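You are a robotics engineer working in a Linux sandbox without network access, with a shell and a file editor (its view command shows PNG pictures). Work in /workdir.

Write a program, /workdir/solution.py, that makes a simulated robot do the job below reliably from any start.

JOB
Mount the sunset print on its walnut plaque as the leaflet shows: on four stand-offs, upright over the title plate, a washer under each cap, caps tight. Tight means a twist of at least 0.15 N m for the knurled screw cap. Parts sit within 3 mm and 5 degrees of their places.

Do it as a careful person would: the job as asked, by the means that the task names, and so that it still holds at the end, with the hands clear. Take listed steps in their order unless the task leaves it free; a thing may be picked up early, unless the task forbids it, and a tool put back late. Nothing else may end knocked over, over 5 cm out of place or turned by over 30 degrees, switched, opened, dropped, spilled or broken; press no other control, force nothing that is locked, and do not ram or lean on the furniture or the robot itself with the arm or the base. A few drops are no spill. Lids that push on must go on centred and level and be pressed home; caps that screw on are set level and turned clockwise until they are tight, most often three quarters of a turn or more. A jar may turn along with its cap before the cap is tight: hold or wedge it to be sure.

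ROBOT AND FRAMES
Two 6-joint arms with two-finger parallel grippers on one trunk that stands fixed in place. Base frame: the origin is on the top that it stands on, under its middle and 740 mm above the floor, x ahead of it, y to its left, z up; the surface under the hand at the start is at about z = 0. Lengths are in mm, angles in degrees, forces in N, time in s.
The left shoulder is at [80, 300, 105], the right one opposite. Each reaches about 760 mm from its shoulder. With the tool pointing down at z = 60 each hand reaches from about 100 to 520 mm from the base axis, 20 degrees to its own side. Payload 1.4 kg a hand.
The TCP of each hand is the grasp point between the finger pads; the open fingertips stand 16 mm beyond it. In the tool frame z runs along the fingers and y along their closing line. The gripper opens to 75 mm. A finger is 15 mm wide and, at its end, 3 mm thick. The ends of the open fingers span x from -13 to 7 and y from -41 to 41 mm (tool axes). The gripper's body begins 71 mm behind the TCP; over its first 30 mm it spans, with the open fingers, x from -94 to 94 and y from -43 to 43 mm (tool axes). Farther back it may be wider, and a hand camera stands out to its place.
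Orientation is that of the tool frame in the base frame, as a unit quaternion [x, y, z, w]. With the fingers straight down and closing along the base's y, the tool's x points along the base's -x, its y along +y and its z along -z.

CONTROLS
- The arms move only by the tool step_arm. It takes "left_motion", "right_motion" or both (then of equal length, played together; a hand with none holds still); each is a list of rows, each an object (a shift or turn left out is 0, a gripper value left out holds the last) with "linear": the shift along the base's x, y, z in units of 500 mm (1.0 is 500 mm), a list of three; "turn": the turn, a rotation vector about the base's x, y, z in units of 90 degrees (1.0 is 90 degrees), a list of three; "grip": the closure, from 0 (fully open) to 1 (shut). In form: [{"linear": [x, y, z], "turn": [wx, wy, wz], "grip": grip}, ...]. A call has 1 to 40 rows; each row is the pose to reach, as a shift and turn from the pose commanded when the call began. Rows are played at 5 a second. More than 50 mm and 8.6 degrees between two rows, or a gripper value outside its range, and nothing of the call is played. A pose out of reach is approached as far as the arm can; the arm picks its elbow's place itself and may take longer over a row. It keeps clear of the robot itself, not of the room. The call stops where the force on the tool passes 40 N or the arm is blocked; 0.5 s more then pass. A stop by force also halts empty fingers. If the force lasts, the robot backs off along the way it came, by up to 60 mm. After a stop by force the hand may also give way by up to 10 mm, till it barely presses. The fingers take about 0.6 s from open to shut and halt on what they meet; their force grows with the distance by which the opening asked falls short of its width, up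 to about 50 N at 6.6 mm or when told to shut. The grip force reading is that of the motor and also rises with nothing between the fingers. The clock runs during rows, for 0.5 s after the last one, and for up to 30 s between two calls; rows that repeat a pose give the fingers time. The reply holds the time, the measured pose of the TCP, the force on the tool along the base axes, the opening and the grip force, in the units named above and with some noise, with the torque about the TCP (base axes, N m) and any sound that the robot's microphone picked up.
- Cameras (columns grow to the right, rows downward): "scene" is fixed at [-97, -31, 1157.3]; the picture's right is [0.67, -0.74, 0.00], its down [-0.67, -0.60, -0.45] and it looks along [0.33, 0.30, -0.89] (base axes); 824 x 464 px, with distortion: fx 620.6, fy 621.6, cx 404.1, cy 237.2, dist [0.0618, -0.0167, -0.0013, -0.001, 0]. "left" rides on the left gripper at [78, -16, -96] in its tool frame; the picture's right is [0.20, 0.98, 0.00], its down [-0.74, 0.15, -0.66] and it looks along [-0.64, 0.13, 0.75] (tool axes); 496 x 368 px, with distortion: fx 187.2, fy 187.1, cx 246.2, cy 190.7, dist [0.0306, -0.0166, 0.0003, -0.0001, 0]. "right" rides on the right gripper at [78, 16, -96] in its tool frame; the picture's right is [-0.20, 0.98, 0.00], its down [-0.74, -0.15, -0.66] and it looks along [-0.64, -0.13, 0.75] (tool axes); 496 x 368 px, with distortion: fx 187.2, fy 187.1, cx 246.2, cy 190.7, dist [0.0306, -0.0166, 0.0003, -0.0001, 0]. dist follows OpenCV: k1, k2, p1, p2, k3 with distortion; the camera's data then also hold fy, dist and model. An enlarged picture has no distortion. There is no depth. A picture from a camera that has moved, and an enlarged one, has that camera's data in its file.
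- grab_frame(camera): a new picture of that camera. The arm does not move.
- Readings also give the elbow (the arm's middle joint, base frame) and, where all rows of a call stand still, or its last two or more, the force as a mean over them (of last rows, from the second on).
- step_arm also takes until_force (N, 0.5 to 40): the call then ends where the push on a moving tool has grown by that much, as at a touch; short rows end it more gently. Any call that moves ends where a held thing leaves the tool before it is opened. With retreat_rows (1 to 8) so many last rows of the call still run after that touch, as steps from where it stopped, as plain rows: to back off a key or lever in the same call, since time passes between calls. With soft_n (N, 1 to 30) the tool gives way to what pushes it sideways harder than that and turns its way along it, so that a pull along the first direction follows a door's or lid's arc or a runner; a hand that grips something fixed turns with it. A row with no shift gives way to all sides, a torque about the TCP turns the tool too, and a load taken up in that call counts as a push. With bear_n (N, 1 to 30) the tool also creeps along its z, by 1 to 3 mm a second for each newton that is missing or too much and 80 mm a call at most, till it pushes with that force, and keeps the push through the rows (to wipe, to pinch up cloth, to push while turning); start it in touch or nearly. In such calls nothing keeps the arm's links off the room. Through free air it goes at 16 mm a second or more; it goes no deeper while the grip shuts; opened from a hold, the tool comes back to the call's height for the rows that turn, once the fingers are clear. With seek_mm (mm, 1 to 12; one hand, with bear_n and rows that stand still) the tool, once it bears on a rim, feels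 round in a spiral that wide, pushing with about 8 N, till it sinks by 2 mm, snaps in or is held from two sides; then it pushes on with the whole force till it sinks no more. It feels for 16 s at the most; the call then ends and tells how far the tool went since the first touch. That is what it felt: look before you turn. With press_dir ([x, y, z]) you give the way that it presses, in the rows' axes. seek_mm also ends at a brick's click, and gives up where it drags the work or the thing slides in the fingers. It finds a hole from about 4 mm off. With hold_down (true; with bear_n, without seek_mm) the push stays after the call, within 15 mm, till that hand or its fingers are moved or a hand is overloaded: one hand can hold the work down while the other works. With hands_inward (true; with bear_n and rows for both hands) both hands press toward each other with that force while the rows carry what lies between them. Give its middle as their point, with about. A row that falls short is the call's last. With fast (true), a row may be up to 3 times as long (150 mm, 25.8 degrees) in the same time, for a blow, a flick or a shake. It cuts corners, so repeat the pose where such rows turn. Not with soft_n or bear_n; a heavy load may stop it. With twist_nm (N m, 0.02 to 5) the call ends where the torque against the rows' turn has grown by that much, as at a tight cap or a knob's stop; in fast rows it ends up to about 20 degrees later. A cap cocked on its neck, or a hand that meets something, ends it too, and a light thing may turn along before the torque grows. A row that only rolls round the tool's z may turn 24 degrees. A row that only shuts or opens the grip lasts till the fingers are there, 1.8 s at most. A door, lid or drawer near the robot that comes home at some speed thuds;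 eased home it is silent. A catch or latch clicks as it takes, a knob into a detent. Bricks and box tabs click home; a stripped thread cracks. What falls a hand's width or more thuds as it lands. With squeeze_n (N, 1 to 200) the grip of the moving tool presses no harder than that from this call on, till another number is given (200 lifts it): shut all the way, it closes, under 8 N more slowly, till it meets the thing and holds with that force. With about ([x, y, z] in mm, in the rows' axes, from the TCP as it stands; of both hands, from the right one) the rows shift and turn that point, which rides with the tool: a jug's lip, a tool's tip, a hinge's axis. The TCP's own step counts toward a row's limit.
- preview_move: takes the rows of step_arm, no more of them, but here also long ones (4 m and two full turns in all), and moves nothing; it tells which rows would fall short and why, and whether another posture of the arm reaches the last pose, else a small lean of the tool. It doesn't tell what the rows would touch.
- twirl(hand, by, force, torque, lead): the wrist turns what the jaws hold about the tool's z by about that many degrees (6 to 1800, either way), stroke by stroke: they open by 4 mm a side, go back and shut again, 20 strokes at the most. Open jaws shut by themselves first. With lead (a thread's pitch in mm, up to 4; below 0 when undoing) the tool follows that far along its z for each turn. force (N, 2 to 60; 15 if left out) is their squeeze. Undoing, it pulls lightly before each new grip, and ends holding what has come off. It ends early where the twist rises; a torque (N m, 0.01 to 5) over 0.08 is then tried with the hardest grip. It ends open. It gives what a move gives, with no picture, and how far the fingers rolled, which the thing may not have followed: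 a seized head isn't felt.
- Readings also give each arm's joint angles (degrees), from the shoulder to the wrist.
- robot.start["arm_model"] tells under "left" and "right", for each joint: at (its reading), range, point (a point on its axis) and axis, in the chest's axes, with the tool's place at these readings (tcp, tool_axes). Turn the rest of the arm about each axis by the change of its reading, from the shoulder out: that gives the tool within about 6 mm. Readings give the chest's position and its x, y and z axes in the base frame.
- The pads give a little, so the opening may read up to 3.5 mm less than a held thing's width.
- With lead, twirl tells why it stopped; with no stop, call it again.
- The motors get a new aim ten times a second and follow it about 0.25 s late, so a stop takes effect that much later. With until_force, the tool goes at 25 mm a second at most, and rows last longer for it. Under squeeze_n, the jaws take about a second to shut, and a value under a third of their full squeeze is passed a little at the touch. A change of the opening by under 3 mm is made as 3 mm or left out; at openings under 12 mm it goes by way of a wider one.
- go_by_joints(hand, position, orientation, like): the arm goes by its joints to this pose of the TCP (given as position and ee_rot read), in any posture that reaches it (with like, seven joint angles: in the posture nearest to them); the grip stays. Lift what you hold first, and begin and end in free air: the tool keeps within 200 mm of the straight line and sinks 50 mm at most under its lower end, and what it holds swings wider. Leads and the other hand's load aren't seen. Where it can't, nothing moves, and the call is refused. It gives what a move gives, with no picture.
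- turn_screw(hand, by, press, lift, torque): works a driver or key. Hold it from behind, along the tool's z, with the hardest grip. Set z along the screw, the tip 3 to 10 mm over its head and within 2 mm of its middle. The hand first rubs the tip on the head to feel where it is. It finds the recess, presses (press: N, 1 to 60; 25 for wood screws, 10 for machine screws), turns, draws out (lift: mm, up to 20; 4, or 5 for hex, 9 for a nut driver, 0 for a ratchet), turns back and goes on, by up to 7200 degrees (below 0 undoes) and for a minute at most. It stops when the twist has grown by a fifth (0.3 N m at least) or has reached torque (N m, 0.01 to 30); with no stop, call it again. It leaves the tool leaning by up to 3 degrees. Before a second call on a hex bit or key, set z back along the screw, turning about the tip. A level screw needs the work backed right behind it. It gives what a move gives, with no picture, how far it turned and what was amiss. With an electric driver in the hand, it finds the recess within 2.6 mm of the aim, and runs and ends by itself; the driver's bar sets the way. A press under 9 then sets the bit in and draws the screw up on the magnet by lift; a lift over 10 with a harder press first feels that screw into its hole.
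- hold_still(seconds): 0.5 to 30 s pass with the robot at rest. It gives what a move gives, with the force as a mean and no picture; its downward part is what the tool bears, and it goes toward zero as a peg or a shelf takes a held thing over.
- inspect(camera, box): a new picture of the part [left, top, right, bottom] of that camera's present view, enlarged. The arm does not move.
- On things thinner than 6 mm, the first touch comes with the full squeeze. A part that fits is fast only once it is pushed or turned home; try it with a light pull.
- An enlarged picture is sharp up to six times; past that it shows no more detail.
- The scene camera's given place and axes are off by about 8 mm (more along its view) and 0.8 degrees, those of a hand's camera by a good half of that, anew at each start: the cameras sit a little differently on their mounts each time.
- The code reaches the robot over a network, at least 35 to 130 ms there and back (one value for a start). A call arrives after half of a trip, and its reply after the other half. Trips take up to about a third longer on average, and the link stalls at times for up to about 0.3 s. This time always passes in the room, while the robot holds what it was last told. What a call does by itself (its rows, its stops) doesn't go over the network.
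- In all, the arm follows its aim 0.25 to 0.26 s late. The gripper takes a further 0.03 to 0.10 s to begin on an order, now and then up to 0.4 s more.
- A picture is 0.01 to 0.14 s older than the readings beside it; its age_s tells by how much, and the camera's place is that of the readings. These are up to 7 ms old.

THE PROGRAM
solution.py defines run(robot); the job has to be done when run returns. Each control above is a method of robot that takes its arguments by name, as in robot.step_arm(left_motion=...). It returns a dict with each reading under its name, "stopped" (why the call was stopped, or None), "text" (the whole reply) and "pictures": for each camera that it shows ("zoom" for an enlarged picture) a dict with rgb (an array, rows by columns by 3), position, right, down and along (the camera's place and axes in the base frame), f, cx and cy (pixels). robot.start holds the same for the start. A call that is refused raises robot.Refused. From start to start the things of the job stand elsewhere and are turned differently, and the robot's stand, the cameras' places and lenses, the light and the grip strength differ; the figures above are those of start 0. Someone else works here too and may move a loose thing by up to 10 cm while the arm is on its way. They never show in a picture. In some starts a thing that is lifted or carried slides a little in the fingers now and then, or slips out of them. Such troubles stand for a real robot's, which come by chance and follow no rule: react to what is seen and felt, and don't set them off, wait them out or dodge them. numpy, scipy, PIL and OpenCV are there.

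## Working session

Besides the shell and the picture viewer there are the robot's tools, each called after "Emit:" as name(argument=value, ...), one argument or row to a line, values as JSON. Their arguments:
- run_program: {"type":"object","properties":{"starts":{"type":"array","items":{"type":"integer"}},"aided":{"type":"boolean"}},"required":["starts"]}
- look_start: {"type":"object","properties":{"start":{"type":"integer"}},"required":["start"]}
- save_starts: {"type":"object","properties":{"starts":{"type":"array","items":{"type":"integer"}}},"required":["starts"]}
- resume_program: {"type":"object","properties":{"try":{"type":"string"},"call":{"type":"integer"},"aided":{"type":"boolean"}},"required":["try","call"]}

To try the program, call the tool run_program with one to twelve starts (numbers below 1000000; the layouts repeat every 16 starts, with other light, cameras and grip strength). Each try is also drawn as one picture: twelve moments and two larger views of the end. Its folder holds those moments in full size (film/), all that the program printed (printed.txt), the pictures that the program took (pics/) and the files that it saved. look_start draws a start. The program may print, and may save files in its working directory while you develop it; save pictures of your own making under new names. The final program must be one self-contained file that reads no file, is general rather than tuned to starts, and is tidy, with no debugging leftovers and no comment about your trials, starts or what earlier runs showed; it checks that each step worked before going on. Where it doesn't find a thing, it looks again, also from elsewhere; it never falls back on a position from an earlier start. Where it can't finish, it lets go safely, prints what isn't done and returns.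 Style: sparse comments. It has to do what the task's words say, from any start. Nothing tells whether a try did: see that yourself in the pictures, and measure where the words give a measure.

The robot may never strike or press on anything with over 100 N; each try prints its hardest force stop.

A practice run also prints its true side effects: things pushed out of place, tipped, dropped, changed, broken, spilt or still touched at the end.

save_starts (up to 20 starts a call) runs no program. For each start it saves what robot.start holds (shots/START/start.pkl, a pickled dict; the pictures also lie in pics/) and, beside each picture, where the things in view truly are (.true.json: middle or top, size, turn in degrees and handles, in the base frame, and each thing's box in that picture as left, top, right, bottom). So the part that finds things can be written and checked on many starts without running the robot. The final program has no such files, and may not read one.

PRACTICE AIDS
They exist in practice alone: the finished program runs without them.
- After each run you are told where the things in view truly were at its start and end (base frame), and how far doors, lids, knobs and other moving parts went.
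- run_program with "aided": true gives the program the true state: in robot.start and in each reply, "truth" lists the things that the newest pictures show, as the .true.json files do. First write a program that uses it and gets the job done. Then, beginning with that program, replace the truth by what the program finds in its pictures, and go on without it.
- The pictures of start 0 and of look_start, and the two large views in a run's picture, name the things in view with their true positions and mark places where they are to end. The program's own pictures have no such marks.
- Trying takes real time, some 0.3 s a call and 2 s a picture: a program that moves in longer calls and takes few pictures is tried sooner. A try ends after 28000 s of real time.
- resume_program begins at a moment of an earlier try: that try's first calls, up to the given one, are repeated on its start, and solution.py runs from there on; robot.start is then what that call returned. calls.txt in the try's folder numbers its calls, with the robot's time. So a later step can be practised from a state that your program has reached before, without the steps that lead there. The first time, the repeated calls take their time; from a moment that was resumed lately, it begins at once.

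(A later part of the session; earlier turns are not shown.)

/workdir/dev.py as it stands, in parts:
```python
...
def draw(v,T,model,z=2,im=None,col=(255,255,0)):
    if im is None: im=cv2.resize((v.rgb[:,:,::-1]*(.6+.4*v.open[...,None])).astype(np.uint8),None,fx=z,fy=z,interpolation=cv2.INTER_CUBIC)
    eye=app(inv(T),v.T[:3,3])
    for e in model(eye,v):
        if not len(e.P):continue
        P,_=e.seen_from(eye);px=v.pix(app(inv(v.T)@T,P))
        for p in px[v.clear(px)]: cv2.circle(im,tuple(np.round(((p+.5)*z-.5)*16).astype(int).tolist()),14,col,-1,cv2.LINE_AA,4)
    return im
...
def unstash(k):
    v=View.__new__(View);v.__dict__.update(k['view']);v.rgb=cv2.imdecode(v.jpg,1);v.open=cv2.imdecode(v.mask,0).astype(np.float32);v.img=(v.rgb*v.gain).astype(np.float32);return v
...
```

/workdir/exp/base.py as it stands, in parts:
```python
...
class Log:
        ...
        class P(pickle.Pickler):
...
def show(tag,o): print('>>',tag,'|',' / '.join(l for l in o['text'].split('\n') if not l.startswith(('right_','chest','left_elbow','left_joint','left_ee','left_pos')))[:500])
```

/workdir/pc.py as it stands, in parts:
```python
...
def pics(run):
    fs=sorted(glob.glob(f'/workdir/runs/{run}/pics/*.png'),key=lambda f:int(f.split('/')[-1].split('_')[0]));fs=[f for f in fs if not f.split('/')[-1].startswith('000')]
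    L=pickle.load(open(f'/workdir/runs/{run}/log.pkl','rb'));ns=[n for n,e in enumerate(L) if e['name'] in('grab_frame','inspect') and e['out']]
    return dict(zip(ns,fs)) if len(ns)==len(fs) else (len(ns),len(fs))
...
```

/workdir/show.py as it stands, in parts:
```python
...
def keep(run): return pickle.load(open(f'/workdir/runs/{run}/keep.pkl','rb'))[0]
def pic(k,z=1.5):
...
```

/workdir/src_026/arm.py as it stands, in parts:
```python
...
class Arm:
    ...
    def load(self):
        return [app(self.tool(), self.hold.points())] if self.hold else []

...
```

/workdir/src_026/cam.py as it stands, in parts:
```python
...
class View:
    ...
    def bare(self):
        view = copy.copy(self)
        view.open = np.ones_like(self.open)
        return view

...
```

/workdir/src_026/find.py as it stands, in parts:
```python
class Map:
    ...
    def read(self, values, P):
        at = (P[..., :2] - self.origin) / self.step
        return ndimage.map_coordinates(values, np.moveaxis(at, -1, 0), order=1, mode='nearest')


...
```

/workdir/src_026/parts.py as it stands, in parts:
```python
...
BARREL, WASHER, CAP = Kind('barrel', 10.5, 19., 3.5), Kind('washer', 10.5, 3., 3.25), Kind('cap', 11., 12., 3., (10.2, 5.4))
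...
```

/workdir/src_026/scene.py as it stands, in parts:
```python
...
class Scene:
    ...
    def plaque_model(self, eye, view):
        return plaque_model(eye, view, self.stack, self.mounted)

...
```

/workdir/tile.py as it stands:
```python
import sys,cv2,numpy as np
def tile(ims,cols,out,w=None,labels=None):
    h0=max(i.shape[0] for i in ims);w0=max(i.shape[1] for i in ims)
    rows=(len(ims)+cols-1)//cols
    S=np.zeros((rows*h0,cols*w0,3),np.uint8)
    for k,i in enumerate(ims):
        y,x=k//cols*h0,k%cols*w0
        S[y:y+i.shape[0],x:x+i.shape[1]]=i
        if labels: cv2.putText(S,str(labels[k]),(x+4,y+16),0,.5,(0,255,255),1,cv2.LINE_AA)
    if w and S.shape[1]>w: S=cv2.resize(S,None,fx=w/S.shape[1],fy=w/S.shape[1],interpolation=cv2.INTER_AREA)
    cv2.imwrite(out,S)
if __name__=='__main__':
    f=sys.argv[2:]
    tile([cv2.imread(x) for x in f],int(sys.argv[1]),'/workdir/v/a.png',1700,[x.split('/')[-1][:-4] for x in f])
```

View /workdir/v/a.png

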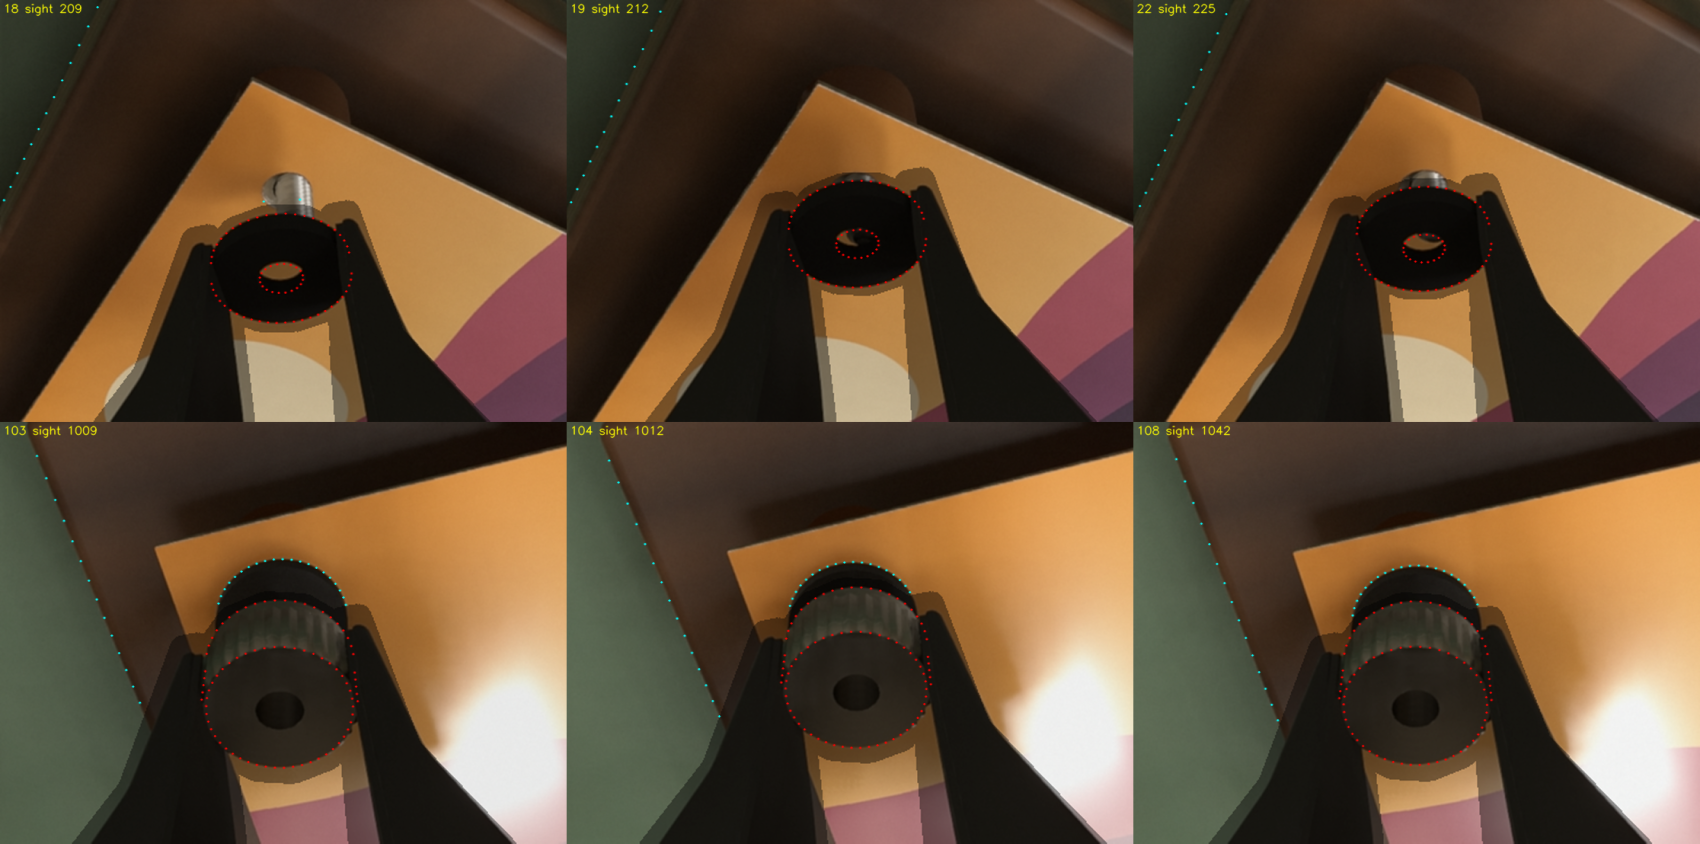

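```bash
cd /workdir && cat src/parts.py; python3 - <<'E'
exec(open('/workdir/show.py').read().split("if __name__")[0])
A=[k for k in keep('026_start68') if k['tag']=='examine' and 980<k['call']<990]
B=[k for k in keep('026_start67') if k['tag']=='examine' and 600<k['call']<660][:4]
C=[k for k in keep('026_start73') if k['tag']=='examine' and 570<k['call']<640][:3]
tile([pic(k) for k in A+B+C],3,'/workdir/v/a.png',1700,[f"{k['call']}" for k in A+B+C])
E
```

```text
def face_edge(a, b):
    return soft(np.linalg.norm(np.log((a + 10.) / (b + 10.)), axis=-1), .08, .25) * soft(is_table(a), .9, .5)


def hole_edge(a, b):
    return differ(a, b) * soft(light(b) - light(a), .05, .3)


def flank_edge(a, b):
    return soft(np.linalg.norm(np.log((a + 10.) / (b + 10.)), axis=-1), .03, .14)


def black_edge(a, b):
    bluer = soft(tint(b)[1] - tint(a)[1], .04, .15) * is_hills(b)
    return np.maximum(soft(light(b) - light(a), .04, .25), bluer) * soft(a.max(-1), 125, 100)


class Kind:
    """A round part. Its frame has z along the axis and the origin in its middle."""

    def __init__(self, name, radius, height, hole, face=None):
        self.name, self.radius, self.height, self.hole, self.face = name, radius, height, hole, face

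    def model(self, eye, view, mirror=False):
        """mirror: its faces are upright, and so take the colour of what it lies on."""
        out, half = [], self.height / 2
        rim, dark = circle(48), self is WASHER
        toward = rim @ eye - self.radius > 0
        for end in (1, -1):
            closed = self.face is not None and end > 0
            radius, z = self.face if closed else (self.radius, half)
            shown = end * eye[2] > half
            e = Edges(radius * rim + (0, 0, end * z), end * np.cross(UP, rim) * (1 if shown else -1),
                      black_edge if dark else face_edge if shown and not mirror else flank_edge, 0., .5)
            if not shown:
                e.D = -e.D * np.sign((np.cross(e.D, eye - e.P) @ UP) * -end)[:, None]
            out.append(e if shown and not dark else e.only(~toward if shown else toward))
            if shown and not closed and end * eye[2] > .3 * np.linalg.norm(eye):
                out.append(Edges(self.hole * circle(20) + (0, 0, end * half), end * np.cross(UP, circle(20)),
                                 flank_edge if dark or mirror else hole_edge, 0., .5))
        if np.hypot(*eye[:2]) > 2 * self.radius and not dark:
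            low, high = vec(0, 0, 1.5 - half), vec(0, 0, half - (1.5 if self.face is None else 3.))
            out += [line(a, b, flank_edge, 1.5, r=self.radius, sigma=.5) for a, b in ((low, high), (high, low))]
        return out

    def hull(self, grow=0.):
        return np.concatenate([(self.radius + grow) * circle(12) + (0, 0, s * (self.height / 2 + grow)) for s in (-1, 1)])

    def level(self, axis):
        """How high the middle lies over its support."""
        return abs(axis[2]) * self.height / 2 + self.radius * math.sqrt(max(0., 1 - axis[2] ** 2))


BARREL, WASHER, CAP = Kind('barrel', 10.5, 19., 3.5), Kind('washer', 10.5, 3., 3.25), Kind('cap', 11., 12., 3., (10.2, 5.4))


def along(axis, p):
    """A pose at p with its z along this axis."""
    turn = np.cross(UP, axis)
    angle = math.degrees(math.atan2(np.linalg.norm(turn), axis[2]))
    return pose(rotv(angle * unit(turn + (1e-9, 0, 0))), p)


def examine(view, px, ground, kinds):
    """Tries the ways in which a part could lie at this pixel. Gives the best fit, with its kind."""
    def attempt(kind, tilt, bearing, mm, deg, end=1):
        axis = rz(bearing) @ ry(tilt) @ UP
        z, face = ground + kind.level(axis), axis * end * kind.height / 2
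        T = along(axis, view.on_plane(px, z + face[2]) - face)
        zoom = view.f[0] / np.linalg.norm(T[:3, 3] - view.T[:3, 3])
        model = functools.partial(kind.model, mirror=tilt == 90)
        fit = track([view], model, T, doubt((4., 4., mm), deg), (3.5 * zoom, 1.6 * zoom, 4, 2.5))
        fit.kind, fit.worth = kind, fit.share() * soft(fit.hits(), 15, 50) - .03 * (tilt > 0) - .05 * (tilt == 90)
        return fit

    fits = [attempt(kind, 0, 0, 1., 1.5) for kind in kinds]
    if max(f.worth for f in fits) < .85:
        toward = heading(view.T[:3, 3] - view.on_plane(px, ground))
        for kind in kinds:
            fits += [attempt(kind, 25, bearing, 1.5, 8.) for bearing in range(0, 360, 60)]
            if kind is WASHER:
                fits += [attempt(kind, 52, bearing, 1.5, 10., 0) for bearing in range(0, 360, 30)]
            else:
                fits += [attempt(kind, 90, b, 1., (1.5, 1.5, 15.), 0) for b in range(0, 360 if kind is CAP else 180, 23)]
                fits += [attempt(kind, 90, toward + b, 1., (1.5, 1.5, 15.)) for b in range(-50, 51, 25)]
            if kind is CAP:
                fits.append(attempt(kind, 180, 0, 1., 1.5, -1))
    return sorted(fits, key=lambda f: -f.worth)


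def band(values, step, inner, outer):
    """Means over a ring round every cell."""
    n = int(outer / step) + 1
    r = step * np.hypot(*np.mgrid[-n:n + 1, -n:n + 1])
    kernel = (soft(r, outer + step / 2, outer - step / 2) * soft(r, inner - step / 2, inner + step / 2)).astype(np.float32)
    return cv2.filter2D(values.astype(np.float32), -1, kernel / kernel.sum())


def discs(view, z=17., middle=None, span=360.):
    """Round tops of a part's size in a picture: kind, pixel and score of each."""
    step = 1.5
    x, y = view.T[:2, 3] if middle is None else middle[:2]
    grid = Map(step, (x - span, x + span), (y - span, y + span))
    c, weight = grid.seen(view, z)
    shown = weight > .03
    whole = (band(shown, step, -9, 9.) > .97) & (band(shown, step, 13., 19.) > .6)
    steel, black, lit = is_steel(c), is_black(c), light(c)

    def around(values):
        return band(values * shown, step, 13.5, 19.) / np.maximum(band(shown, step, 13.5, 19.), .1)

    hole = band(lit, step, 5., 8.5) - band(lit, step, -9, 2.2)
    ground = np.maximum.reduce([is_table(c), is_pine(c), is_walnut(c), is_hills(c)])
    scores = (band(steel, step, 4.5, 9.) - around(steel)) * soft(around(ground), .3, .7), \
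        (band(black, step, 4.5, 9.) - around(black)) * soft(around(ground), .2, .6)
    out = []
    for dark, score in enumerate(scores):
        score = cv2.GaussianBlur(score, (0, 0), .8) * whole
        for i, j in zip(*np.nonzero((score > .35) & (score == ndimage.maximum_filter(score, 15)))):
            near = hole[max(i - 2, 0):i + 3, max(j - 2, 0):j + 3].max()
            kind = WASHER if dark else BARREL if near > .25 else CAP
            out.append((kind, view.project(vec(*grid.xy[i, j], z)), score[i, j], weight[i, j], near))
    return out


def rounds(view, top, span):
    """Pixels where a close picture shows a round outline of a part's size, the clearest first."""
    grid = Map(1, (top[0] - span, top[0] + span), (top[1] - span, top[1] + span))
    c, weight = grid.seen(view, top[2])
    c, score = np.log(c + 10.), 0.
    for d in circle(24):
        (a, seen), (b, _) = ((np.roll(c, shift, (0, 1)), np.roll(weight, shift, (0, 1)))
                             for shift in (np.round(-r * d[:2]).astype(int) for r in (8.3, 12.2)))
        score = score + soft(np.linalg.norm(a - b, axis=-1), .05, .22) * (seen > 0) / 24
    score = cv2.GaussianBlur(score * (weight > 0), (0, 0), .8)[12:-12, 12:-12]
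    peaks = np.argwhere((score > .45) & (score == ndimage.maximum_filter(score, 11)))
    return [view.project(vec(*grid.xy[i + 12, j + 12], top[2])) for i, j in sorted(peaks, key=lambda at: -score[tuple(at)])]
```

View /workdir/v/a.png

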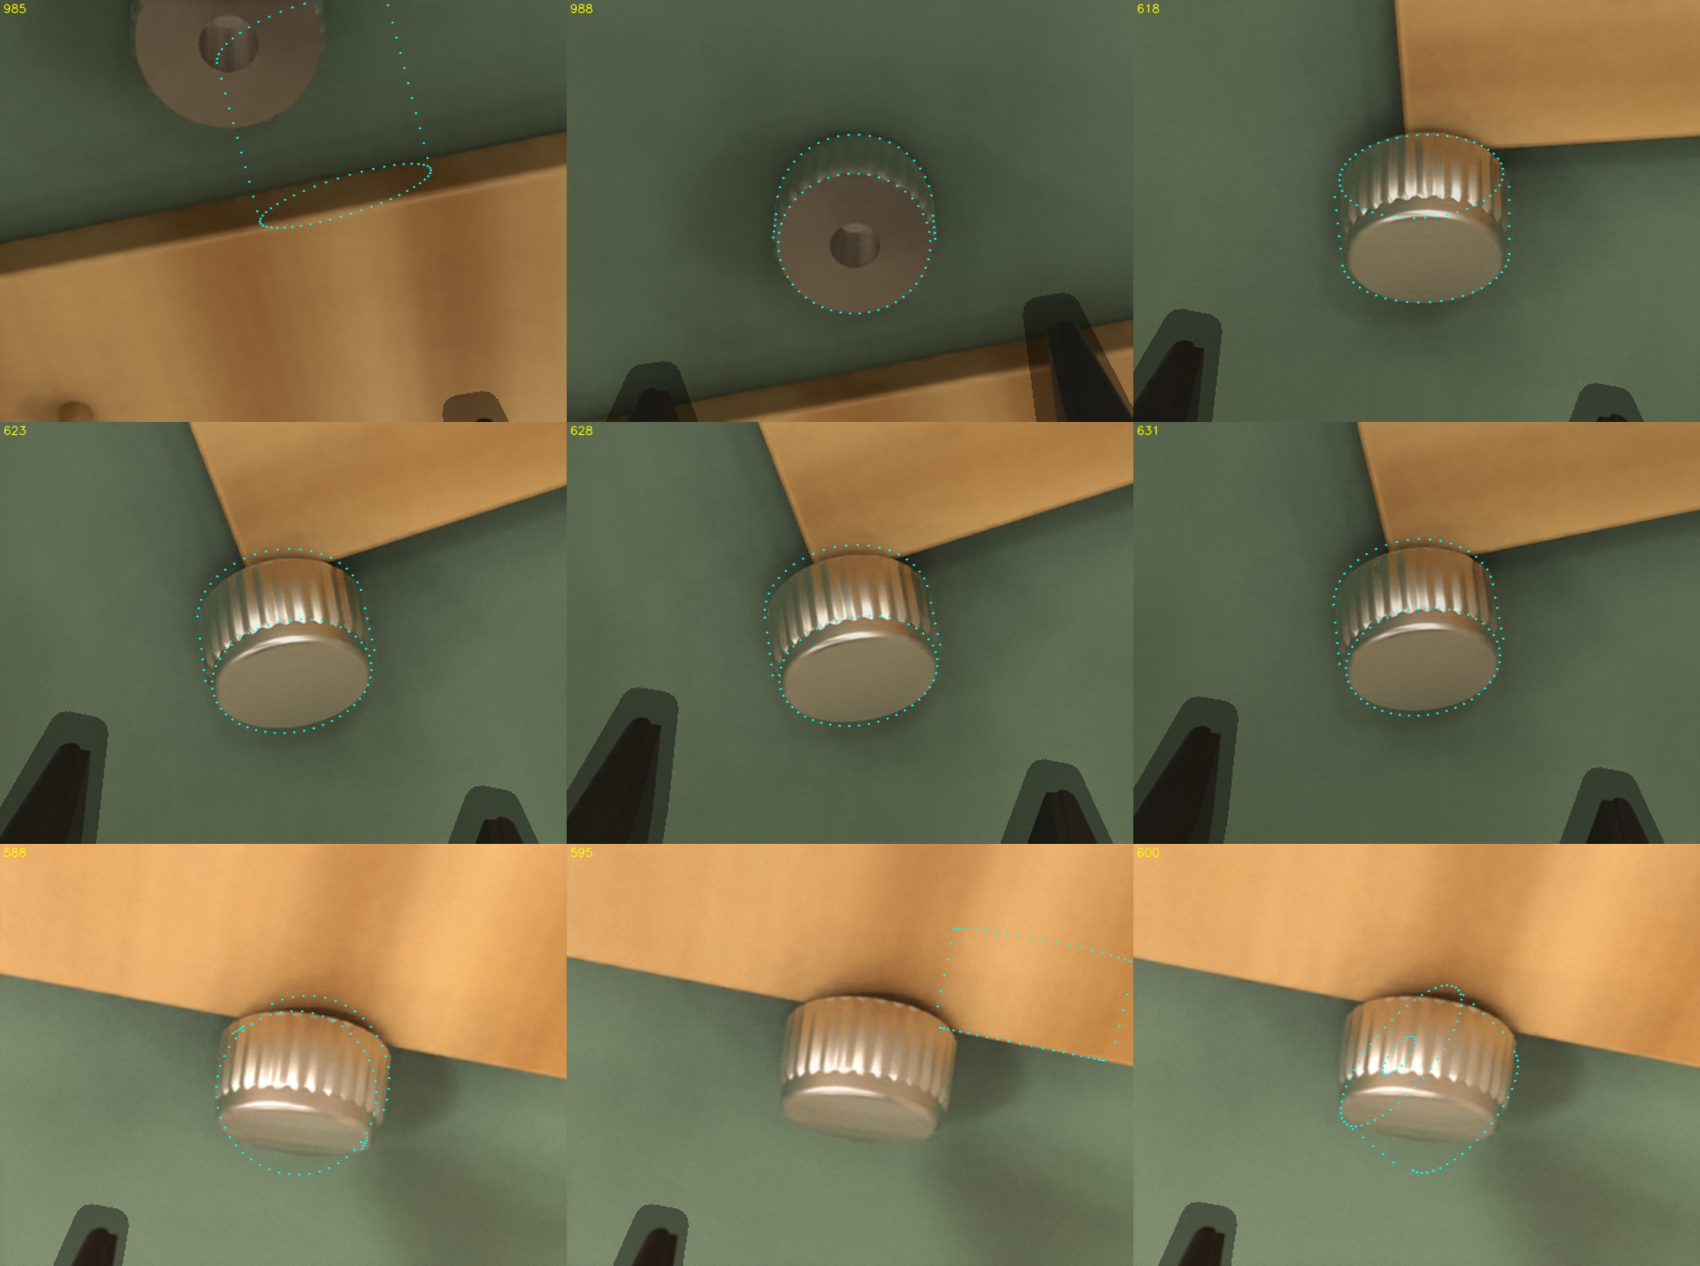

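```bash
cd /workdir && cat src/things.py src/edge.py; sed -n 1,149p src/find.py
```

```text
def warmth(c):
    return (c[..., 0] - c[..., 1]) / (c[..., 0] + c[..., 1] + 8.)


def light(c):
    return np.log(c.mean(-1) + 10.)


def tint(c):
    """Redness, blueness and brightness of a colour, each against the table's."""
    r, g, b = np.moveaxis(np.log((c + 4.) / (TABLE + 4.).astype(np.float32)), -1, 0)
    return r - g, b - g, g


def is_table(c):
    red, blue, lit = tint(c)
    return soft(red, .12, .06) * soft(red, -.25, -.15) * soft(blue, .2, .12) * soft(blue, -.22, -.12) * soft(lit, .55, .4)


def is_walnut(c):
    red, blue, lit = tint(c)
    return soft(red, .24, .3) * soft(red, .62, .54) * soft(blue, -.19, -.11) * soft(blue, .25, .16) * soft(lit, .25, .05)


def is_pine(c):
    red, blue, lit = tint(c)
    return soft(red, .2, .3) * soft(red, .62, .54) * soft(blue, -.06, -.14) * soft(lit, -.35, -.15)


def is_hills(c):
    red, blue, _ = tint(c)
    return soft(red, .25, .35) * soft(blue, .17, .28)


def is_sky(c):
    red, blue, lit = tint(c)
    return np.maximum(soft(np.maximum(red, lit - .15), .15, .25) * soft(blue, -.04, -.13) * soft(lit, -.1, .1), .7 * soft(lit, .45, .6))


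def is_steel(c):
    red, blue, lit = tint(c)
    return soft(red, .05, .11) * soft(red, .4, .32) * soft(blue, -.13, -.06) * soft(blue, .45, .35) * soft(lit, -.55, -.3)


def is_black(c):
    red, blue, lit = tint(c)
    return soft(lit, -.2, -.45) * soft(red, .42, .34) * soft(blue, -.1, 0.) * soft(red, .06, .12)


def differ(a, b):
    return soft(np.linalg.norm(np.log((a + 10.) / (b + 10.)), axis=-1), .06, .25)


def walnut_edge(a, b):
    return soft(warmth(a) - warmth(b), .05, .15) * soft(warmth(b), .03, -.02) * soft(warmth(a), .03, .1)


def foot_edge(a, b):
    return soft(warmth(a) - warmth(b), .04, .12) * soft(warmth(b), .06, .01) * soft(warmth(a), .03, .1)


def title_edge(a, b):
    yellow = tint(b)[1] - tint(a)[1]
    return (soft(light(a) - light(b), .15, .45) * soft(warmth(b), .03, .1)
            * soft(np.maximum(yellow / 2, (light(a) - light(b)) / 4 - .05), .05, .2))


def stud_edge(a, b):
    return soft(warmth(b) - warmth(a), .02, .1) * soft(warmth(b), .05, .1) * soft(light(a) - light(b), -.3, .2)


def proud_edge(a, b):
    return differ(a, b) * soft(np.linalg.norm(np.subtract(tint(a)[:2], np.reshape((.2, .12), (2, 1, 1))), axis=0), .35, .2)


def pine_edge(a, b):
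    return soft(warmth(a) - warmth(b), .04, .12) * soft(warmth(b), .05, 0.) * soft(light(a) - light(b), -.2, .1)


def print_edge(a, b):
    inner = np.maximum(is_hills(a), is_sky(a))
    return inner * differ(a, b) * soft(inner - np.maximum(is_hills(b), is_sky(b)), .1, .5)


def bore_edge(a, b):
    return differ(a, b) * np.maximum(is_hills(b), is_sky(b))


def finger_edge(a, b):
    return soft(light(b) - light(a), .1, .35) * soft(a.max(-1), 105, 80) * soft(np.abs(tint(a)[0] - .2), .2, .12)


PLAQUE, BOARD, PRINT = vec(121.92, 91.44, 20.), vec(105., 85., 8.), vec(101.6, 63.5, 41.)
STUDS = corners(86.36, 48.26, 50.3, 8.7)
HOLES = corners(86.36, 48.26, 0.)
REST, SEAT, NUDGE = vec(60., 40., 40.), vec(0., 8.7, 40.), vec(.3, .3, .1)


def slab(eye, size, top_test, r=0.):
    out = []
    for (a, b), (c, d) in zip(sides(corners(*(size - r))), sides(corners(*size[:2], 0.))):
        facing = unit(np.cross(b - a, UP)) @ unit(eye - (a + b) / 2)
        if facing < .15:
            out.append(line(a, b, top_test, 4, 3, r=r, sigma=.3 if facing < 0 else .6))
        else:
            out.append(line(c, d, foot_edge, 8, 6, sigma=.8))
    return out


def stud_edges(eye, top, low, test):
    foot, toward = vec(*top[:2], low), circle(16) @ unit((eye - top) * [1, 1, 0])
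    out = [line(foot, top, test, 1.5, 2., r=2.9), line(top, foot, test, 1.5, 2., r=2.9),
           ring(top, 2.1, test, 16).only(toward < -.7)]
    return out + [ring(foot, 2.9, test, 16).only(toward > .3)] * int(low == PLAQUE[2])


def plaque_model(eye, view, stack, mounted):
    """stack: the height up to which each stud is hidden. The print has too much play on the studs to count."""
    out = slab(eye, PLAQUE, walnut_edge, 3.) + [line(a, b, title_edge, 3, 2) for a, b in sides(corners(40., 9., 20.3, -74.7))]
    if mounted:
        out = [e.only(~within(e.P + (eye - e.P) * (SEAT[2] - e.P[:, 2:]) / (eye[2] - e.P[:, 2:]) - SEAT, PRINT, 3)) for e in out]
    for top, z in zip(STUDS, stack):
        if z < 45:
            out += stud_edges(eye, top, z, proud_edge if mounted else stud_edge)
        for kind, middle in ((WASHER, 41.5), (CAP, 49.)):
            if z == middle + kind.height / 2:
                middle = vec(*top[:2], middle)
                out += [Edges(e.P + middle, e.D, e.test, e.r, .6) for e in kind.model(eye - middle, view) if e.test is not flank_edge]
    return out


def board_model(eye, view):
    return slab(eye, BOARD, pine_edge)


def print_model(eye, view):
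    rim = [line(a, b, print_edge, 4, 3) for a, b in sides(corners(*PRINT[:2], 0.))]
    return rim + [ring(c, 4., bore_edge, 12, sigma=.5) for c in HOLES
                  if view and view.f[0] * (eye - c)[2] > .9 * (eye - c) @ (eye - c)]


def finger_model(eye, view):
    """The outline of both fingers in the tool frame."""
    out, half = [], view.width / 2
    for s in (-1, 1):
        outer = [(7 - .06 * z, s * (half + t), z) for z, t in ((11, 2.65), (-15, 6.3), (-21, 8.6), (-40, 15.8))]
        runs = [(a, b, vec(0, s, 0), 1.5) for a, b in zip(outer, outer[1:])]
        runs.append(((4.6, s * (half + .9), 16), (4.6, s * (half + 1.7), 16), UP, .25))
        if half > 30:
            far = [(x, s * (half + .45), z) for x, z in ((-14.6, 8), (-26, -8), (-35.6, -24))]
            runs += [(a, b, vec(0, -s, 0), 1.5) for a, b in zip(far, far[1:])]
            runs.append(((-4, s * (half + .45), 16.4), (1, s * (half + .45), 16.4), vec(0, -s, 0), 1.))
        for a, b, outward, step in runs:
            if np.cross(np.subtract(b, a), eye - a) @ outward < 0:
                a, b = b, a
            out.append(line(a, b, finger_edge, step, sigma=.4))
    return out


def hand_hulls(width):
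    """Convex pieces of the gripper in the tool frame."""
    out = [np.r_[corners(49., 46., -64.), corners(49., 46., -100.)] - (45., 0, 0)]
    for s in (-1, 1):
        cuts = [[(x, s * (width / 2 + y), z) for x in span for y in (0, t)]
                for z, span, t in ((16.5, (-7, 6), 2.7), (-15, (-31, 8), 6.5), (-66, (-66, 13), 27))]
        out += [vec(*cuts[0], *cuts[1]), vec(*cuts[1], *cuts[2])]
    return out


class Edges:
    """Points on a thing's edges. The outside lies toward D x (line of sight); r rounds the edge."""

    def __init__(self, P, D, test, r=0., sigma=.3):
        self.P, self.test, self.r, self.sigma = np.asarray(P, float), test, r, sigma
        self.D = np.broadcast_to(D, self.P.shape)

    def only(self, keep):
        return Edges(self.P[keep], self.D[keep], self.test, self.r, self.sigma)

    def seen_from(self, eye):
        N = unit(np.cross(self.D, eye - self.P))
        return self.P + self.r * N, N


def line(a, b, test, step=4., trim=0., **k):
    a, b = vec(*a), vec(*b)
    d = np.linalg.norm(b - a)
    s = np.linspace(trim, d - trim, max(2, int(d / step)))
    return Edges(a + s[:, None] * (b - a) / d, (b - a) / d, test, **k)


def circle(n):
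    a = np.arange(n) * 2 * np.pi / n
    return np.c_[np.cos(a), np.sin(a), 0 * a]


def ring(c, radius, test, n=32, **k):
    return Edges(vec(*c) + radius * circle(n), np.cross(UP, circle(n)), test, **k)


def corners(half_x, half_y, z, y=0.):
    return vec((-half_x, y - half_y, z), (half_x, y - half_y, z), (half_x, y + half_y, z), (-half_x, y + half_y, z))


def sides(c):
    return zip(c, np.roll(c, -1, 0))


def merged(edges):
    groups = {}
    for e in edges:
        groups.setdefault((e.test, e.r, e.sigma), []).append(e)
    return [Edges(np.concatenate([e.P for e in g]), np.concatenate([e.D for e in g]), *key)
            for key, g in groups.items()]


def probe(view, T, e, reach):
    """Looks across each edge point for the real edge. Gives model points, found pixels, normals, quality."""
    M = inv(view.T) @ T
    P, N = e.seen_from(inv(M)[:3, 3])
    px = view.pix(app(M, P))
    ok = view.clear(px, 4)
    if not ok.any():
        return None
    P, N, px = P[ok], N[ok], px[ok]
    t = unit(view.pix(app(M, P + .1 * e.D[ok])) - px + 1e-9)
    n = np.c_[t[:, 1], -t[:, 0]]
    n *= np.sign(((view.pix(app(M, P + .1 * N)) - px) * n).sum(1))[:, None]
    g, k = 4, int(2 * reach) + 1
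    s = np.arange(-k - g - 1, k + g + 2) * .5
    at = px[:, None] + s[None, :, None] * n[:, None]
    prof = sum(sample(view.img, at + j * t[:, None]) for j in (-1, 0, 1)) / 3
    a, b = prof[:, :-2 * g], prof[:, 2 * g:]
    way = unit(b - a + 1e-3)
    steep = ((prof[:, g + 1:-g + 1] - prof[:, g - 1:-g - 1]) * way).sum(-1)
    good = e.test(a, b) * view.clear(at[:, g:-g])
    score = good * np.sqrt(np.maximum(steep, 0) + 1) * (1 - .3 * (s[g:-g] / s[-g]) ** 2)
    best, rows = score[:, 1:-1].argmax(1) + 1, np.arange(len(P))
    near = (best + g)[:, None] + np.arange(-g, g + 1)
    level = (prof[rows[:, None], near] * way[rows, best][:, None]).sum(-1)
    rise = np.maximum(np.diff(level, axis=1), 0) ** 2 + 1e-6
    off = (rise * (s[near][:, 1:] - .25)).sum(1) / rise.sum(1)
    return P, px + off[:, None] * n, n, good[rows, best] * soft(steep[rows, best], 1., 5.)


def gap(A, B):
    """Shift (mm) and turn (degrees) that take pose B to pose A."""
    return np.r_[A[:3, 3] - B[:3, 3], logr(A[:3, :3] @ B[:3, :3].T)]


def moved(T, d):
    return pose(rotv(d[3:]) @ T[:3, :3], T[:3, 3] + d[:3])


def doubt(mm, deg):
    return np.diag(np.r_[np.broadcast_to(mm, 3), np.broadcast_to(deg, 3)] ** 2.)


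class Fit:
    """T and cov count the prior in; info and pull are what the picture alone tells about gap(pose, T)."""

    def __init__(self, T, cov, info=np.zeros((6, 6)), pull=np.zeros(6), tally=None):
        self.T, self.cov, self.info, self.pull, self.tally = T, cov, info, pull, tally or {}

    def hits(self, *tests):
        return sum(n for t, (n, _) in self.tally.items() if not tests or t in tests)

    def share(self, *tests):
        return self.hits(*tests) / max(1, sum(n for t, (_, n) in self.tally.items() if not tests or t in tests))

    def spread(self, p):
        """Standard deviation (mm) of where a point of the model lies."""
        J = np.c_[np.eye(3), np.cross(np.eye(3), self.T[:3, :3] @ p).T * np.pi / 180]
        return math.sqrt(np.trace(J @ self.cov @ J.T))


def track(views, model, T0, cov, reaches=(12, 6, 3, 2), start=None):
    """Fits a thing's pose to its edges. cov tells how well T0 is known (base axes)."""
    T, prior = T0 if start is None else start, np.linalg.inv(cov)
    for reach in reaches:
        found = [(v, e, *hit) for v in views for e in merged(model(app(inv(T), v.T[:3, 3]), v))
                 if len(e.P) and (hit := probe(v, T, e, reach))]
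        if not found:
            return Fit(T0, cov)
        for scale in np.geomspace(max(reach / 2, 1.), max(reach / 6, .5), 5):
            H, g, tally = np.zeros((6, 6)), np.zeros(6), {}
            for v, e, P, px, n, good in found:
                lever = P @ T[:3, :3].T
                C = app(inv(v.T), lever + T[:3, 3])
                at = v.pix(C)
                res = ((px - at) * n).sum(1)
                J = np.stack([((v.pix(C + .01 * d) - at) * n).sum(1) * 100 for d in v.T[:3, :3]], 1)
                J = np.c_[J, np.cross(lever, J) * np.pi / 180]
                w = good / (1 + (res / (scale * e.sigma / .3)) ** 2) ** 2 / (2 * e.sigma) ** 2
                H += J.T @ (J * w[:, None])
                g += J.T @ (res * w)
                hit = (good > .3) & (np.abs(res) < 4 * e.sigma)
                tally[e.test] = np.add(tally.get(e.test, 0), (hit.sum(), len(hit)))
            d = np.linalg.solve(H + prior, g + prior @ gap(T0, T))
            T = moved(T, d)
    return Fit(T, np.linalg.inv(H + prior), H, g - H @ d, tally)


class Map:
    """A grid over the table."""

    def __init__(self, step, x=(-40, 760), y=(-800, 1200)):
        self.step, self.origin = step, vec(x[0], y[0])
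        self.xy = np.stack(np.meshgrid(np.arange(*x, step), np.arange(*y, step), indexing='ij'), -1)

    def seen(self, view, z):
        """The picture laid on the level z, and how well each cell is seen."""
        P = np.dstack([self.xy, np.full(self.xy.shape[:2], z)])
        px, way = view.project(P), unit(view.T[:3, 3] - P)
        blur = max(.5, .35 * self.step * view.f[0] / 300)
        return sample(cv2.GaussianBlur(view.img, (0, 0), blur), px), view.clear(px) * soft(way[..., 2], .3, 1.) ** 2

    def evidence(self, views, z, tests):
        total, weight = np.zeros((len(tests),) + self.xy.shape[:2]), .02
        for view in views:
            c, w = self.seen(view, z)
            total += [(2 * test(c) - 1) * w for test in tests]
            weight = weight + w
        return dict(zip(tests, (total / weight).astype(np.float32)))

    def read(self, values, P):
        at = (P[..., :2] - self.origin) / self.step
        return ndimage.map_coordinates(values, np.moveaxis(at, -1, 0), order=1, mode='nearest')


def within(P, size, grow=0.):
    return (np.abs(P[..., :2]) < size[:2] + grow).all(-1)


def plaque_pattern(P, mounted):
    inner, title = within(P, PLAQUE, -6), within(P - (0, -74.7, 0), vec(40., 9.))
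    sheet = within(P - SEAT, PRINT, 4) & mounted
    return {is_walnut: inner * ~title * ~sheet - 1. * (within(P, PLAQUE, 26) & ~within(P, PLAQUE, 8)),
            is_sky: 4. * title + sheet * (P[..., 1] > 20), is_hills: 1. * sheet * (P[..., 1] < 0)}


def board_pattern(P):
    return {is_pine: within(P, BOARD, -6) - 1. * (within(P, BOARD, 26) & ~within(P, BOARD, 8))}


def print_pattern(P):
    inner, outer = within(P, PRINT, -5), within(P, PRINT, 24) & ~within(P, PRINT, 8)
    return {is_hills: inner * (P[..., 1] < -10) - .5 * outer, is_sky: inner * (P[..., 1] > 10) - .5 * outer,
            is_table: .4 * outer}


def overlay(values, kernel):
    return cv2.filter2D(values, -1, kernel.astype(np.float32), borderType=cv2.BORDER_CONSTANT)


def matches(views, pattern, z, yaws=None, count=3):
    """The likeliest places (x, y, yaw) of a pattern of colours, with their scores."""
    grid, patch = Map(8), Map(8, (-184, 185), (-184, 185))
    P = np.dstack([patch.xy, 0 * patch.xy[..., 0]])
    maps = grid.evidence(views, z, list(pattern(P)))
    yaws, scores = np.arange(-180, 180, 8) if yaws is None else yaws, []
    for yaw in yaws:
        kernels = pattern(P @ rz(yaw))
        scores.append(sum(1.6 * overlay(maps[t], k) - .6 * overlay(np.abs(maps[t]), np.abs(k)) for t, k in kernels.items())
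                      / sum(np.abs(k).sum() for k in kernels.values()))
    scores, out = np.array(scores), []
    for _ in range(count):
        k, i, j = np.unravel_index(scores.argmax(), scores.shape)
        out.append((vec(*grid.xy[i, j], yaws[k]), scores[k, i, j]))
        near = np.linalg.norm(grid.xy - grid.xy[i, j], axis=-1) < 70
        scores[(np.abs(wrap(yaws - yaws[k])) < 50)[:, None, None] & near] = -1
    return out


class Thing:
    """A large flat thing whose place the belief keeps."""

    def __init__(self, belief, model, pattern, z, top):
        self.belief, self.model, self.pattern, self.z, self.top = belief, model, pattern, z, top
        self.uses = self.at = belief.add(np.zeros(3), np.ones(3))
        self.known = False

    def pose(self, x=None):
        px, py, yaw = (self.belief.x if x is None else x)[self.at]
        return pose(rz(yaw), (px, py, self.z))

    def measure(self, view, close=None, start=None):
        """Fits the thing in this picture and in an enlarged one from the same place."""
        source, belief = view.source, self.belief
        source.place(view)
        eye, T0, at = view.T, self.pose(), np.union1d(source.at, self.uses)

        def appears(x):
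            return eye @ inv(source.camera(view, x)) @ self.pose(x)

        way = gap(T0, eye)[:3]
        swing = np.block([[np.eye(3), np.cross(np.eye(3), way).T * np.pi / 180], [np.zeros((3, 3)), np.eye(3)]])
        play = swing * source.shake(view) ** 2 @ swing.T + np.pad(np.outer(way, way), (0, 3)) * .0015 ** 2
        cov = belief.spread(lambda x: gap(appears(x), T0), at) + play
        wide = 2.5 * Fit(T0, cov).spread(vec(80., 60., 0.)) * view.f[0] / max(eye[2, 3] - self.top, .6 * np.linalg.norm(way))
        fit = track([view], self.model, T0, cov, [r for r in (32, 20, 12, 7) if r < 1.6 * wide] + [4, 2], start)
        if close is not None:
            close.T = view.T
            fit = track([view, close], self.model, T0, cov, (5, 3, 2), fit.T)
        fit.view, fit.appears, fit.play, fit.at = view, appears, play, at
        return fit

    def shown(self, view):
        """How many points of its edges this picture should show, those seen aslant counting less."""
        rim = app(self.pose(), np.concatenate([e.P for e in self.model(app(inv(self.pose()), view.T[:3, 3]), None)]))
        return (view.clear(view.project(rim)) * unit(view.T[:3, 3] - rim)[:, 2]).sum()

    def accept(self, fit, share=.55):
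        """Learns from a fit, unless it is poor or too far from what is believed."""
        if fit.hits() < 30 or fit.share() < share:
            return False
        blur = np.linalg.inv(fit.info + 1e-6 * np.eye(6))
        return self.belief.learn(lambda x: gap(fit.appears(x), fit.T) - blur @ fit.pull, fit.at, blur + fit.play, 40.) < 40.

    def watch(self, view, close=None, share=.55):
        """Learns from this picture if it shows the thing. Gives the fit or None."""
        fit = self.measure(view, close)
        return fit if self.accept(fit, share) else None

    def find(self, views):
        """Searches these pictures for the thing. Once known, it is not expected to have turned far."""
        belief, best = self.belief, None
        saved, yaw = (belief.x.copy(), belief.P.copy()), belief.x[self.at[2]]
        for view in views:
            view.source.place(view)
        for place, score in matches(views, self.pattern, self.top, np.arange(-44, 45, 8) + yaw if self.known else None):
            if score < .25:
                break
            belief.reset(self.at, place, (15., 15., 8.))
            for view in sorted(views, key=self.shown, reverse=True)[:2]:
                fit = self.measure(view)
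                fit.worth = fit.hits() * fit.share() ** 2 * score
                sure = fit.share() > .6 and fit.hits() > 50 and fit.spread(vec(80., 60., 0.)) < 4
                if sure and (best is None or fit.worth > best[0].worth):
                    best = fit, place
        if best:
            belief.reset(self.at, best[1], (40., 40., 20.))
        if best is None or not self.accept(best[0]):
            belief.x, belief.P = saved
            return False
        self.known = True
        for view in views:
            if view is not best[0].view:
                self.watch(view)
        return True
```

```bash
cd /workdir && cat pc.py; cat src/cam.py; cat src/belief.py
```

```text
import sys,glob,cv2,pickle
from tile import tile
def pics(run):
    fs=sorted(glob.glob(f'/workdir/runs/{run}/pics/*.png'),key=lambda f:int(f.split('/')[-1].split('_')[0]));fs=[f for f in fs if not f.split('/')[-1].startswith('000')]
    L=pickle.load(open(f'/workdir/runs/{run}/log.pkl','rb'));ns=[n for n,e in enumerate(L) if e['name'] in('grab_frame','inspect') and e['out']]
    return dict(zip(ns,fs)) if len(ns)==len(fs) else (len(ns),len(fs))
if __name__=='__main__':
    P=pics(sys.argv[1])
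    if isinstance(P,tuple): print(P);sys.exit()
    ns=[n for n in P if int(sys.argv[2])<=n<=int(sys.argv[3])];print([(n,P[n].split('/')[-1]) for n in ns])
    tile([cv2.resize(cv2.imread(P[n]),(744,552)) for n in ns],int(sys.argv[4]) if len(sys.argv)>4 else 2,'/workdir/v/a.png',1600,[str(n) for n in ns])


TABLE = vec(112., 126., 98.)


def soft(x, lo, hi):
    return np.clip((x - lo) / (hi - lo), 0., 1.)


def sample(img, px):
    flat = px.astype(np.float32).reshape(-1, px.shape[-2], 2)
    out = np.concatenate([cv2.remap(img, flat[i:i + 30000], None, cv2.INTER_LINEAR, borderMode=cv2.BORDER_REPLICATE)
                          for i in range(0, len(flat), 30000)])
    return out.reshape(px.shape[:-1] + img.shape[2:])


class View:
    """A picture with its camera. T takes camera coordinates to the base frame."""

    def __init__(self, pic, gain=np.ones(3)):
        self.rgb = pic['rgb']
        self.h, self.w = self.rgb.shape[:2]
        c = self.rgb[::4, ::4].reshape(-1, 3) + 1.
        green = c[(c[:, 1] > 1.03 * c[:, 0]) & (c[:, 1] > 1.12 * c[:, 2]) & (c[:, 1] > 70)]
        self.gain = TABLE / np.median(green, 0) if len(green) > .12 * len(c) else gain
        self.img = (self.rgb * self.gain).astype(np.float32)
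        self.open = np.ones((self.h, self.w), np.float32)
        u, _, v = np.linalg.svd(np.c_[pic['right'], pic['down'], pic['along']])
        self.T = pose(u @ v, pic['position'])
        self.f = vec(pic['f'], pic.get('fy', pic['f']))
        self.c = vec(pic['cx'], pic['cy'])
        self.dist = np.asarray(pic.get('dist', np.zeros(5)), float)

    def bend(self, n):
        k1, k2, p1, p2, k3 = self.dist
        x, y = n[..., 0], n[..., 1]
        r2 = np.minimum(x * x + y * y, 3.2)
        k = 1 + r2 * (k1 + r2 * (k2 + r2 * k3))
        return np.stack([x * k + 2 * p1 * x * y + p2 * (r2 + 2 * x * x),
                         y * k + p1 * (r2 + 2 * y * y) + 2 * p2 * x * y], -1)

    def pix(self, C):
        """Pixels of points given in camera coordinates."""
        n = C[..., :2] / np.maximum(C[..., 2:], 1.)
        px = (self.bend(n) if self.dist.any() else n) * self.f + self.c
        return np.where(C[..., 2:] > 1., np.clip(px, -9000, 9000), -9000.)

    def ray(self, px):
        d = (np.asarray(px, float) - self.c) / self.f
        n = d.copy()
        for _ in range(6 if self.dist.any() else 0):
            n += d - self.bend(n)
        return np.concatenate([n, np.ones_like(n[..., :1])], -1)

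    def project(self, P):
        return self.pix(app(inv(self.T), P))

    def on_plane(self, px, z):
        d = self.ray(px) @ self.T[:3, :3].T
        return self.T[:3, 3] + d * ((z - self.T[2, 3]) / d[..., 2:])

    def clear(self, px, margin=2):
        """Whether these pixels lie in the picture and are not covered."""
        inside = ((px >= margin) & (px <= vec(self.w, self.h) - 1 - margin)).all(-1)
        at = np.where(inside[..., None], px + .5, 0).astype(int)
        return inside & (self.open[at[..., 1], at[..., 0]] > 0)

    def covered(self, hulls, margin=1.5):
        """A copy that leaves out what lies behind these convex sets of points."""
        view = copy.copy(self)
        view.open = self.open.copy()
        for C in (app(inv(self.T), hull) for hull in hulls):
            C = C[C[:, 2] > 8]
            if len(C) > 2:
                outline = cv2.convexHull(np.round(self.pix(C)).astype(np.int32))
                cv2.fillConvexPoly(view.open, outline, 0.)
                cv2.polylines(view.open, [outline], True, 0., max(1, int(2 * margin * self.f[0] / max(120., C[:, 2].mean()))))
        return view

    def bare(self):
        view = copy.copy(self)
        view.open = np.ones_like(self.open)
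        return view

    def box(self, C, span):
        """The part of the picture that is span mm wide round this point (camera coordinates)."""
        half = np.clip(span / 2 * self.f[0] / C[2], self.w / 12, self.w / 2) * vec(1., self.h / self.w)
        middle = np.clip(self.pix(C), half, vec(self.w, self.h) - half)
        return [int(round(v)) for v in (*(middle - half), *(middle + half))]


class Belief:
    """Kalman filter over the arms' errors and the places of the large things."""

    def __init__(self):
        self.x, self.P = np.zeros(0), np.zeros((0, 0))

    def add(self, mean, sigma):
        n = len(self.x)
        self.x = np.r_[self.x, np.zeros(len(mean))]
        self.P = np.pad(self.P, (0, len(mean)))
        at = np.arange(n, len(self.x))
        self.reset(at, mean, sigma)
        return at

    def reset(self, at, mean, sigma):
        self.x[at] = mean
        self.P[at, :] = self.P[:, at] = 0
        self.P[at, at] = np.square(sigma)

    def loosen(self, at, sigma):
        self.P[at, at] += np.square(sigma)

    def fade(self, at, kept, sigma):
        """Lets errors of size sigma give way to new ones."""
        self.x[at] *= kept
        self.P[at, :] *= kept
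        self.P[:, at] *= kept
        self.loosen(at, sigma * math.sqrt(1 - kept ** 2))

    def slope(self, f, at, x):
        y = f(x)
        J = np.zeros((len(y), len(x)))
        for i in at:
            J[:, i] = (f(x + .01 * (np.arange(len(x)) == i)) - y) / .01
        return y, J

    def spread(self, f, at):
        J = self.slope(f, at, self.x)[1]
        return J @ self.P @ J.T

    def learn(self, f, at, noise, gate=np.inf):
        """Takes in that f(state) is zero within noise, unless that is too unlikely."""
        x = self.x
        for _ in range(3):
            y, J = self.slope(f, at, x)
            y += J @ (self.x - x)
            S = np.linalg.inv(J @ self.P @ J.T + noise)
            K = self.P @ J.T @ S
            x, last = self.x - K @ y, x
            if np.abs(x - last).max() < .5:
                break
        surprise = y @ S @ y
        if surprise < gate:
            A = np.eye(len(x)) - K @ J
            self.x, self.P = x, A @ self.P @ A.T + K @ noise @ K.T
        return surprise
```

```bash
cd /workdir && cat > t8.py <<'E'
exec(open('/workdir/show.py').read().split("if __name__")[0])
from pc import pics
run=sys.argv[1];calls=eval(sys.argv[2]);P=pics(run);ims=[]
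for k in keep(run):
    if k['tag']=='sight' and k['call'] in calls:
        v=unstash(k);w=load(P[k['call']-1]);w.T=v.T;m=lambda e,w:plaque_model(e,w,k['stack'],k['mounted'])
        ims+=[draw(w,k['plaque'],m,2)]
        b=v.bare();im=draw(b,k['plaque'],m,4);b.T=k['lens'];ims.append(draw(b,k['H'],{'barrel':BARREL,'washer':WASHER,'cap':CAP}[k['kind']].model,4,im,(0,0,255))[300:1036,500:1492])
tile(ims,2,'/workdir/v/a.png',1700)
E
python3 t8.py 026_start68 '[202,209,212]'
```

```text
(no output)
```

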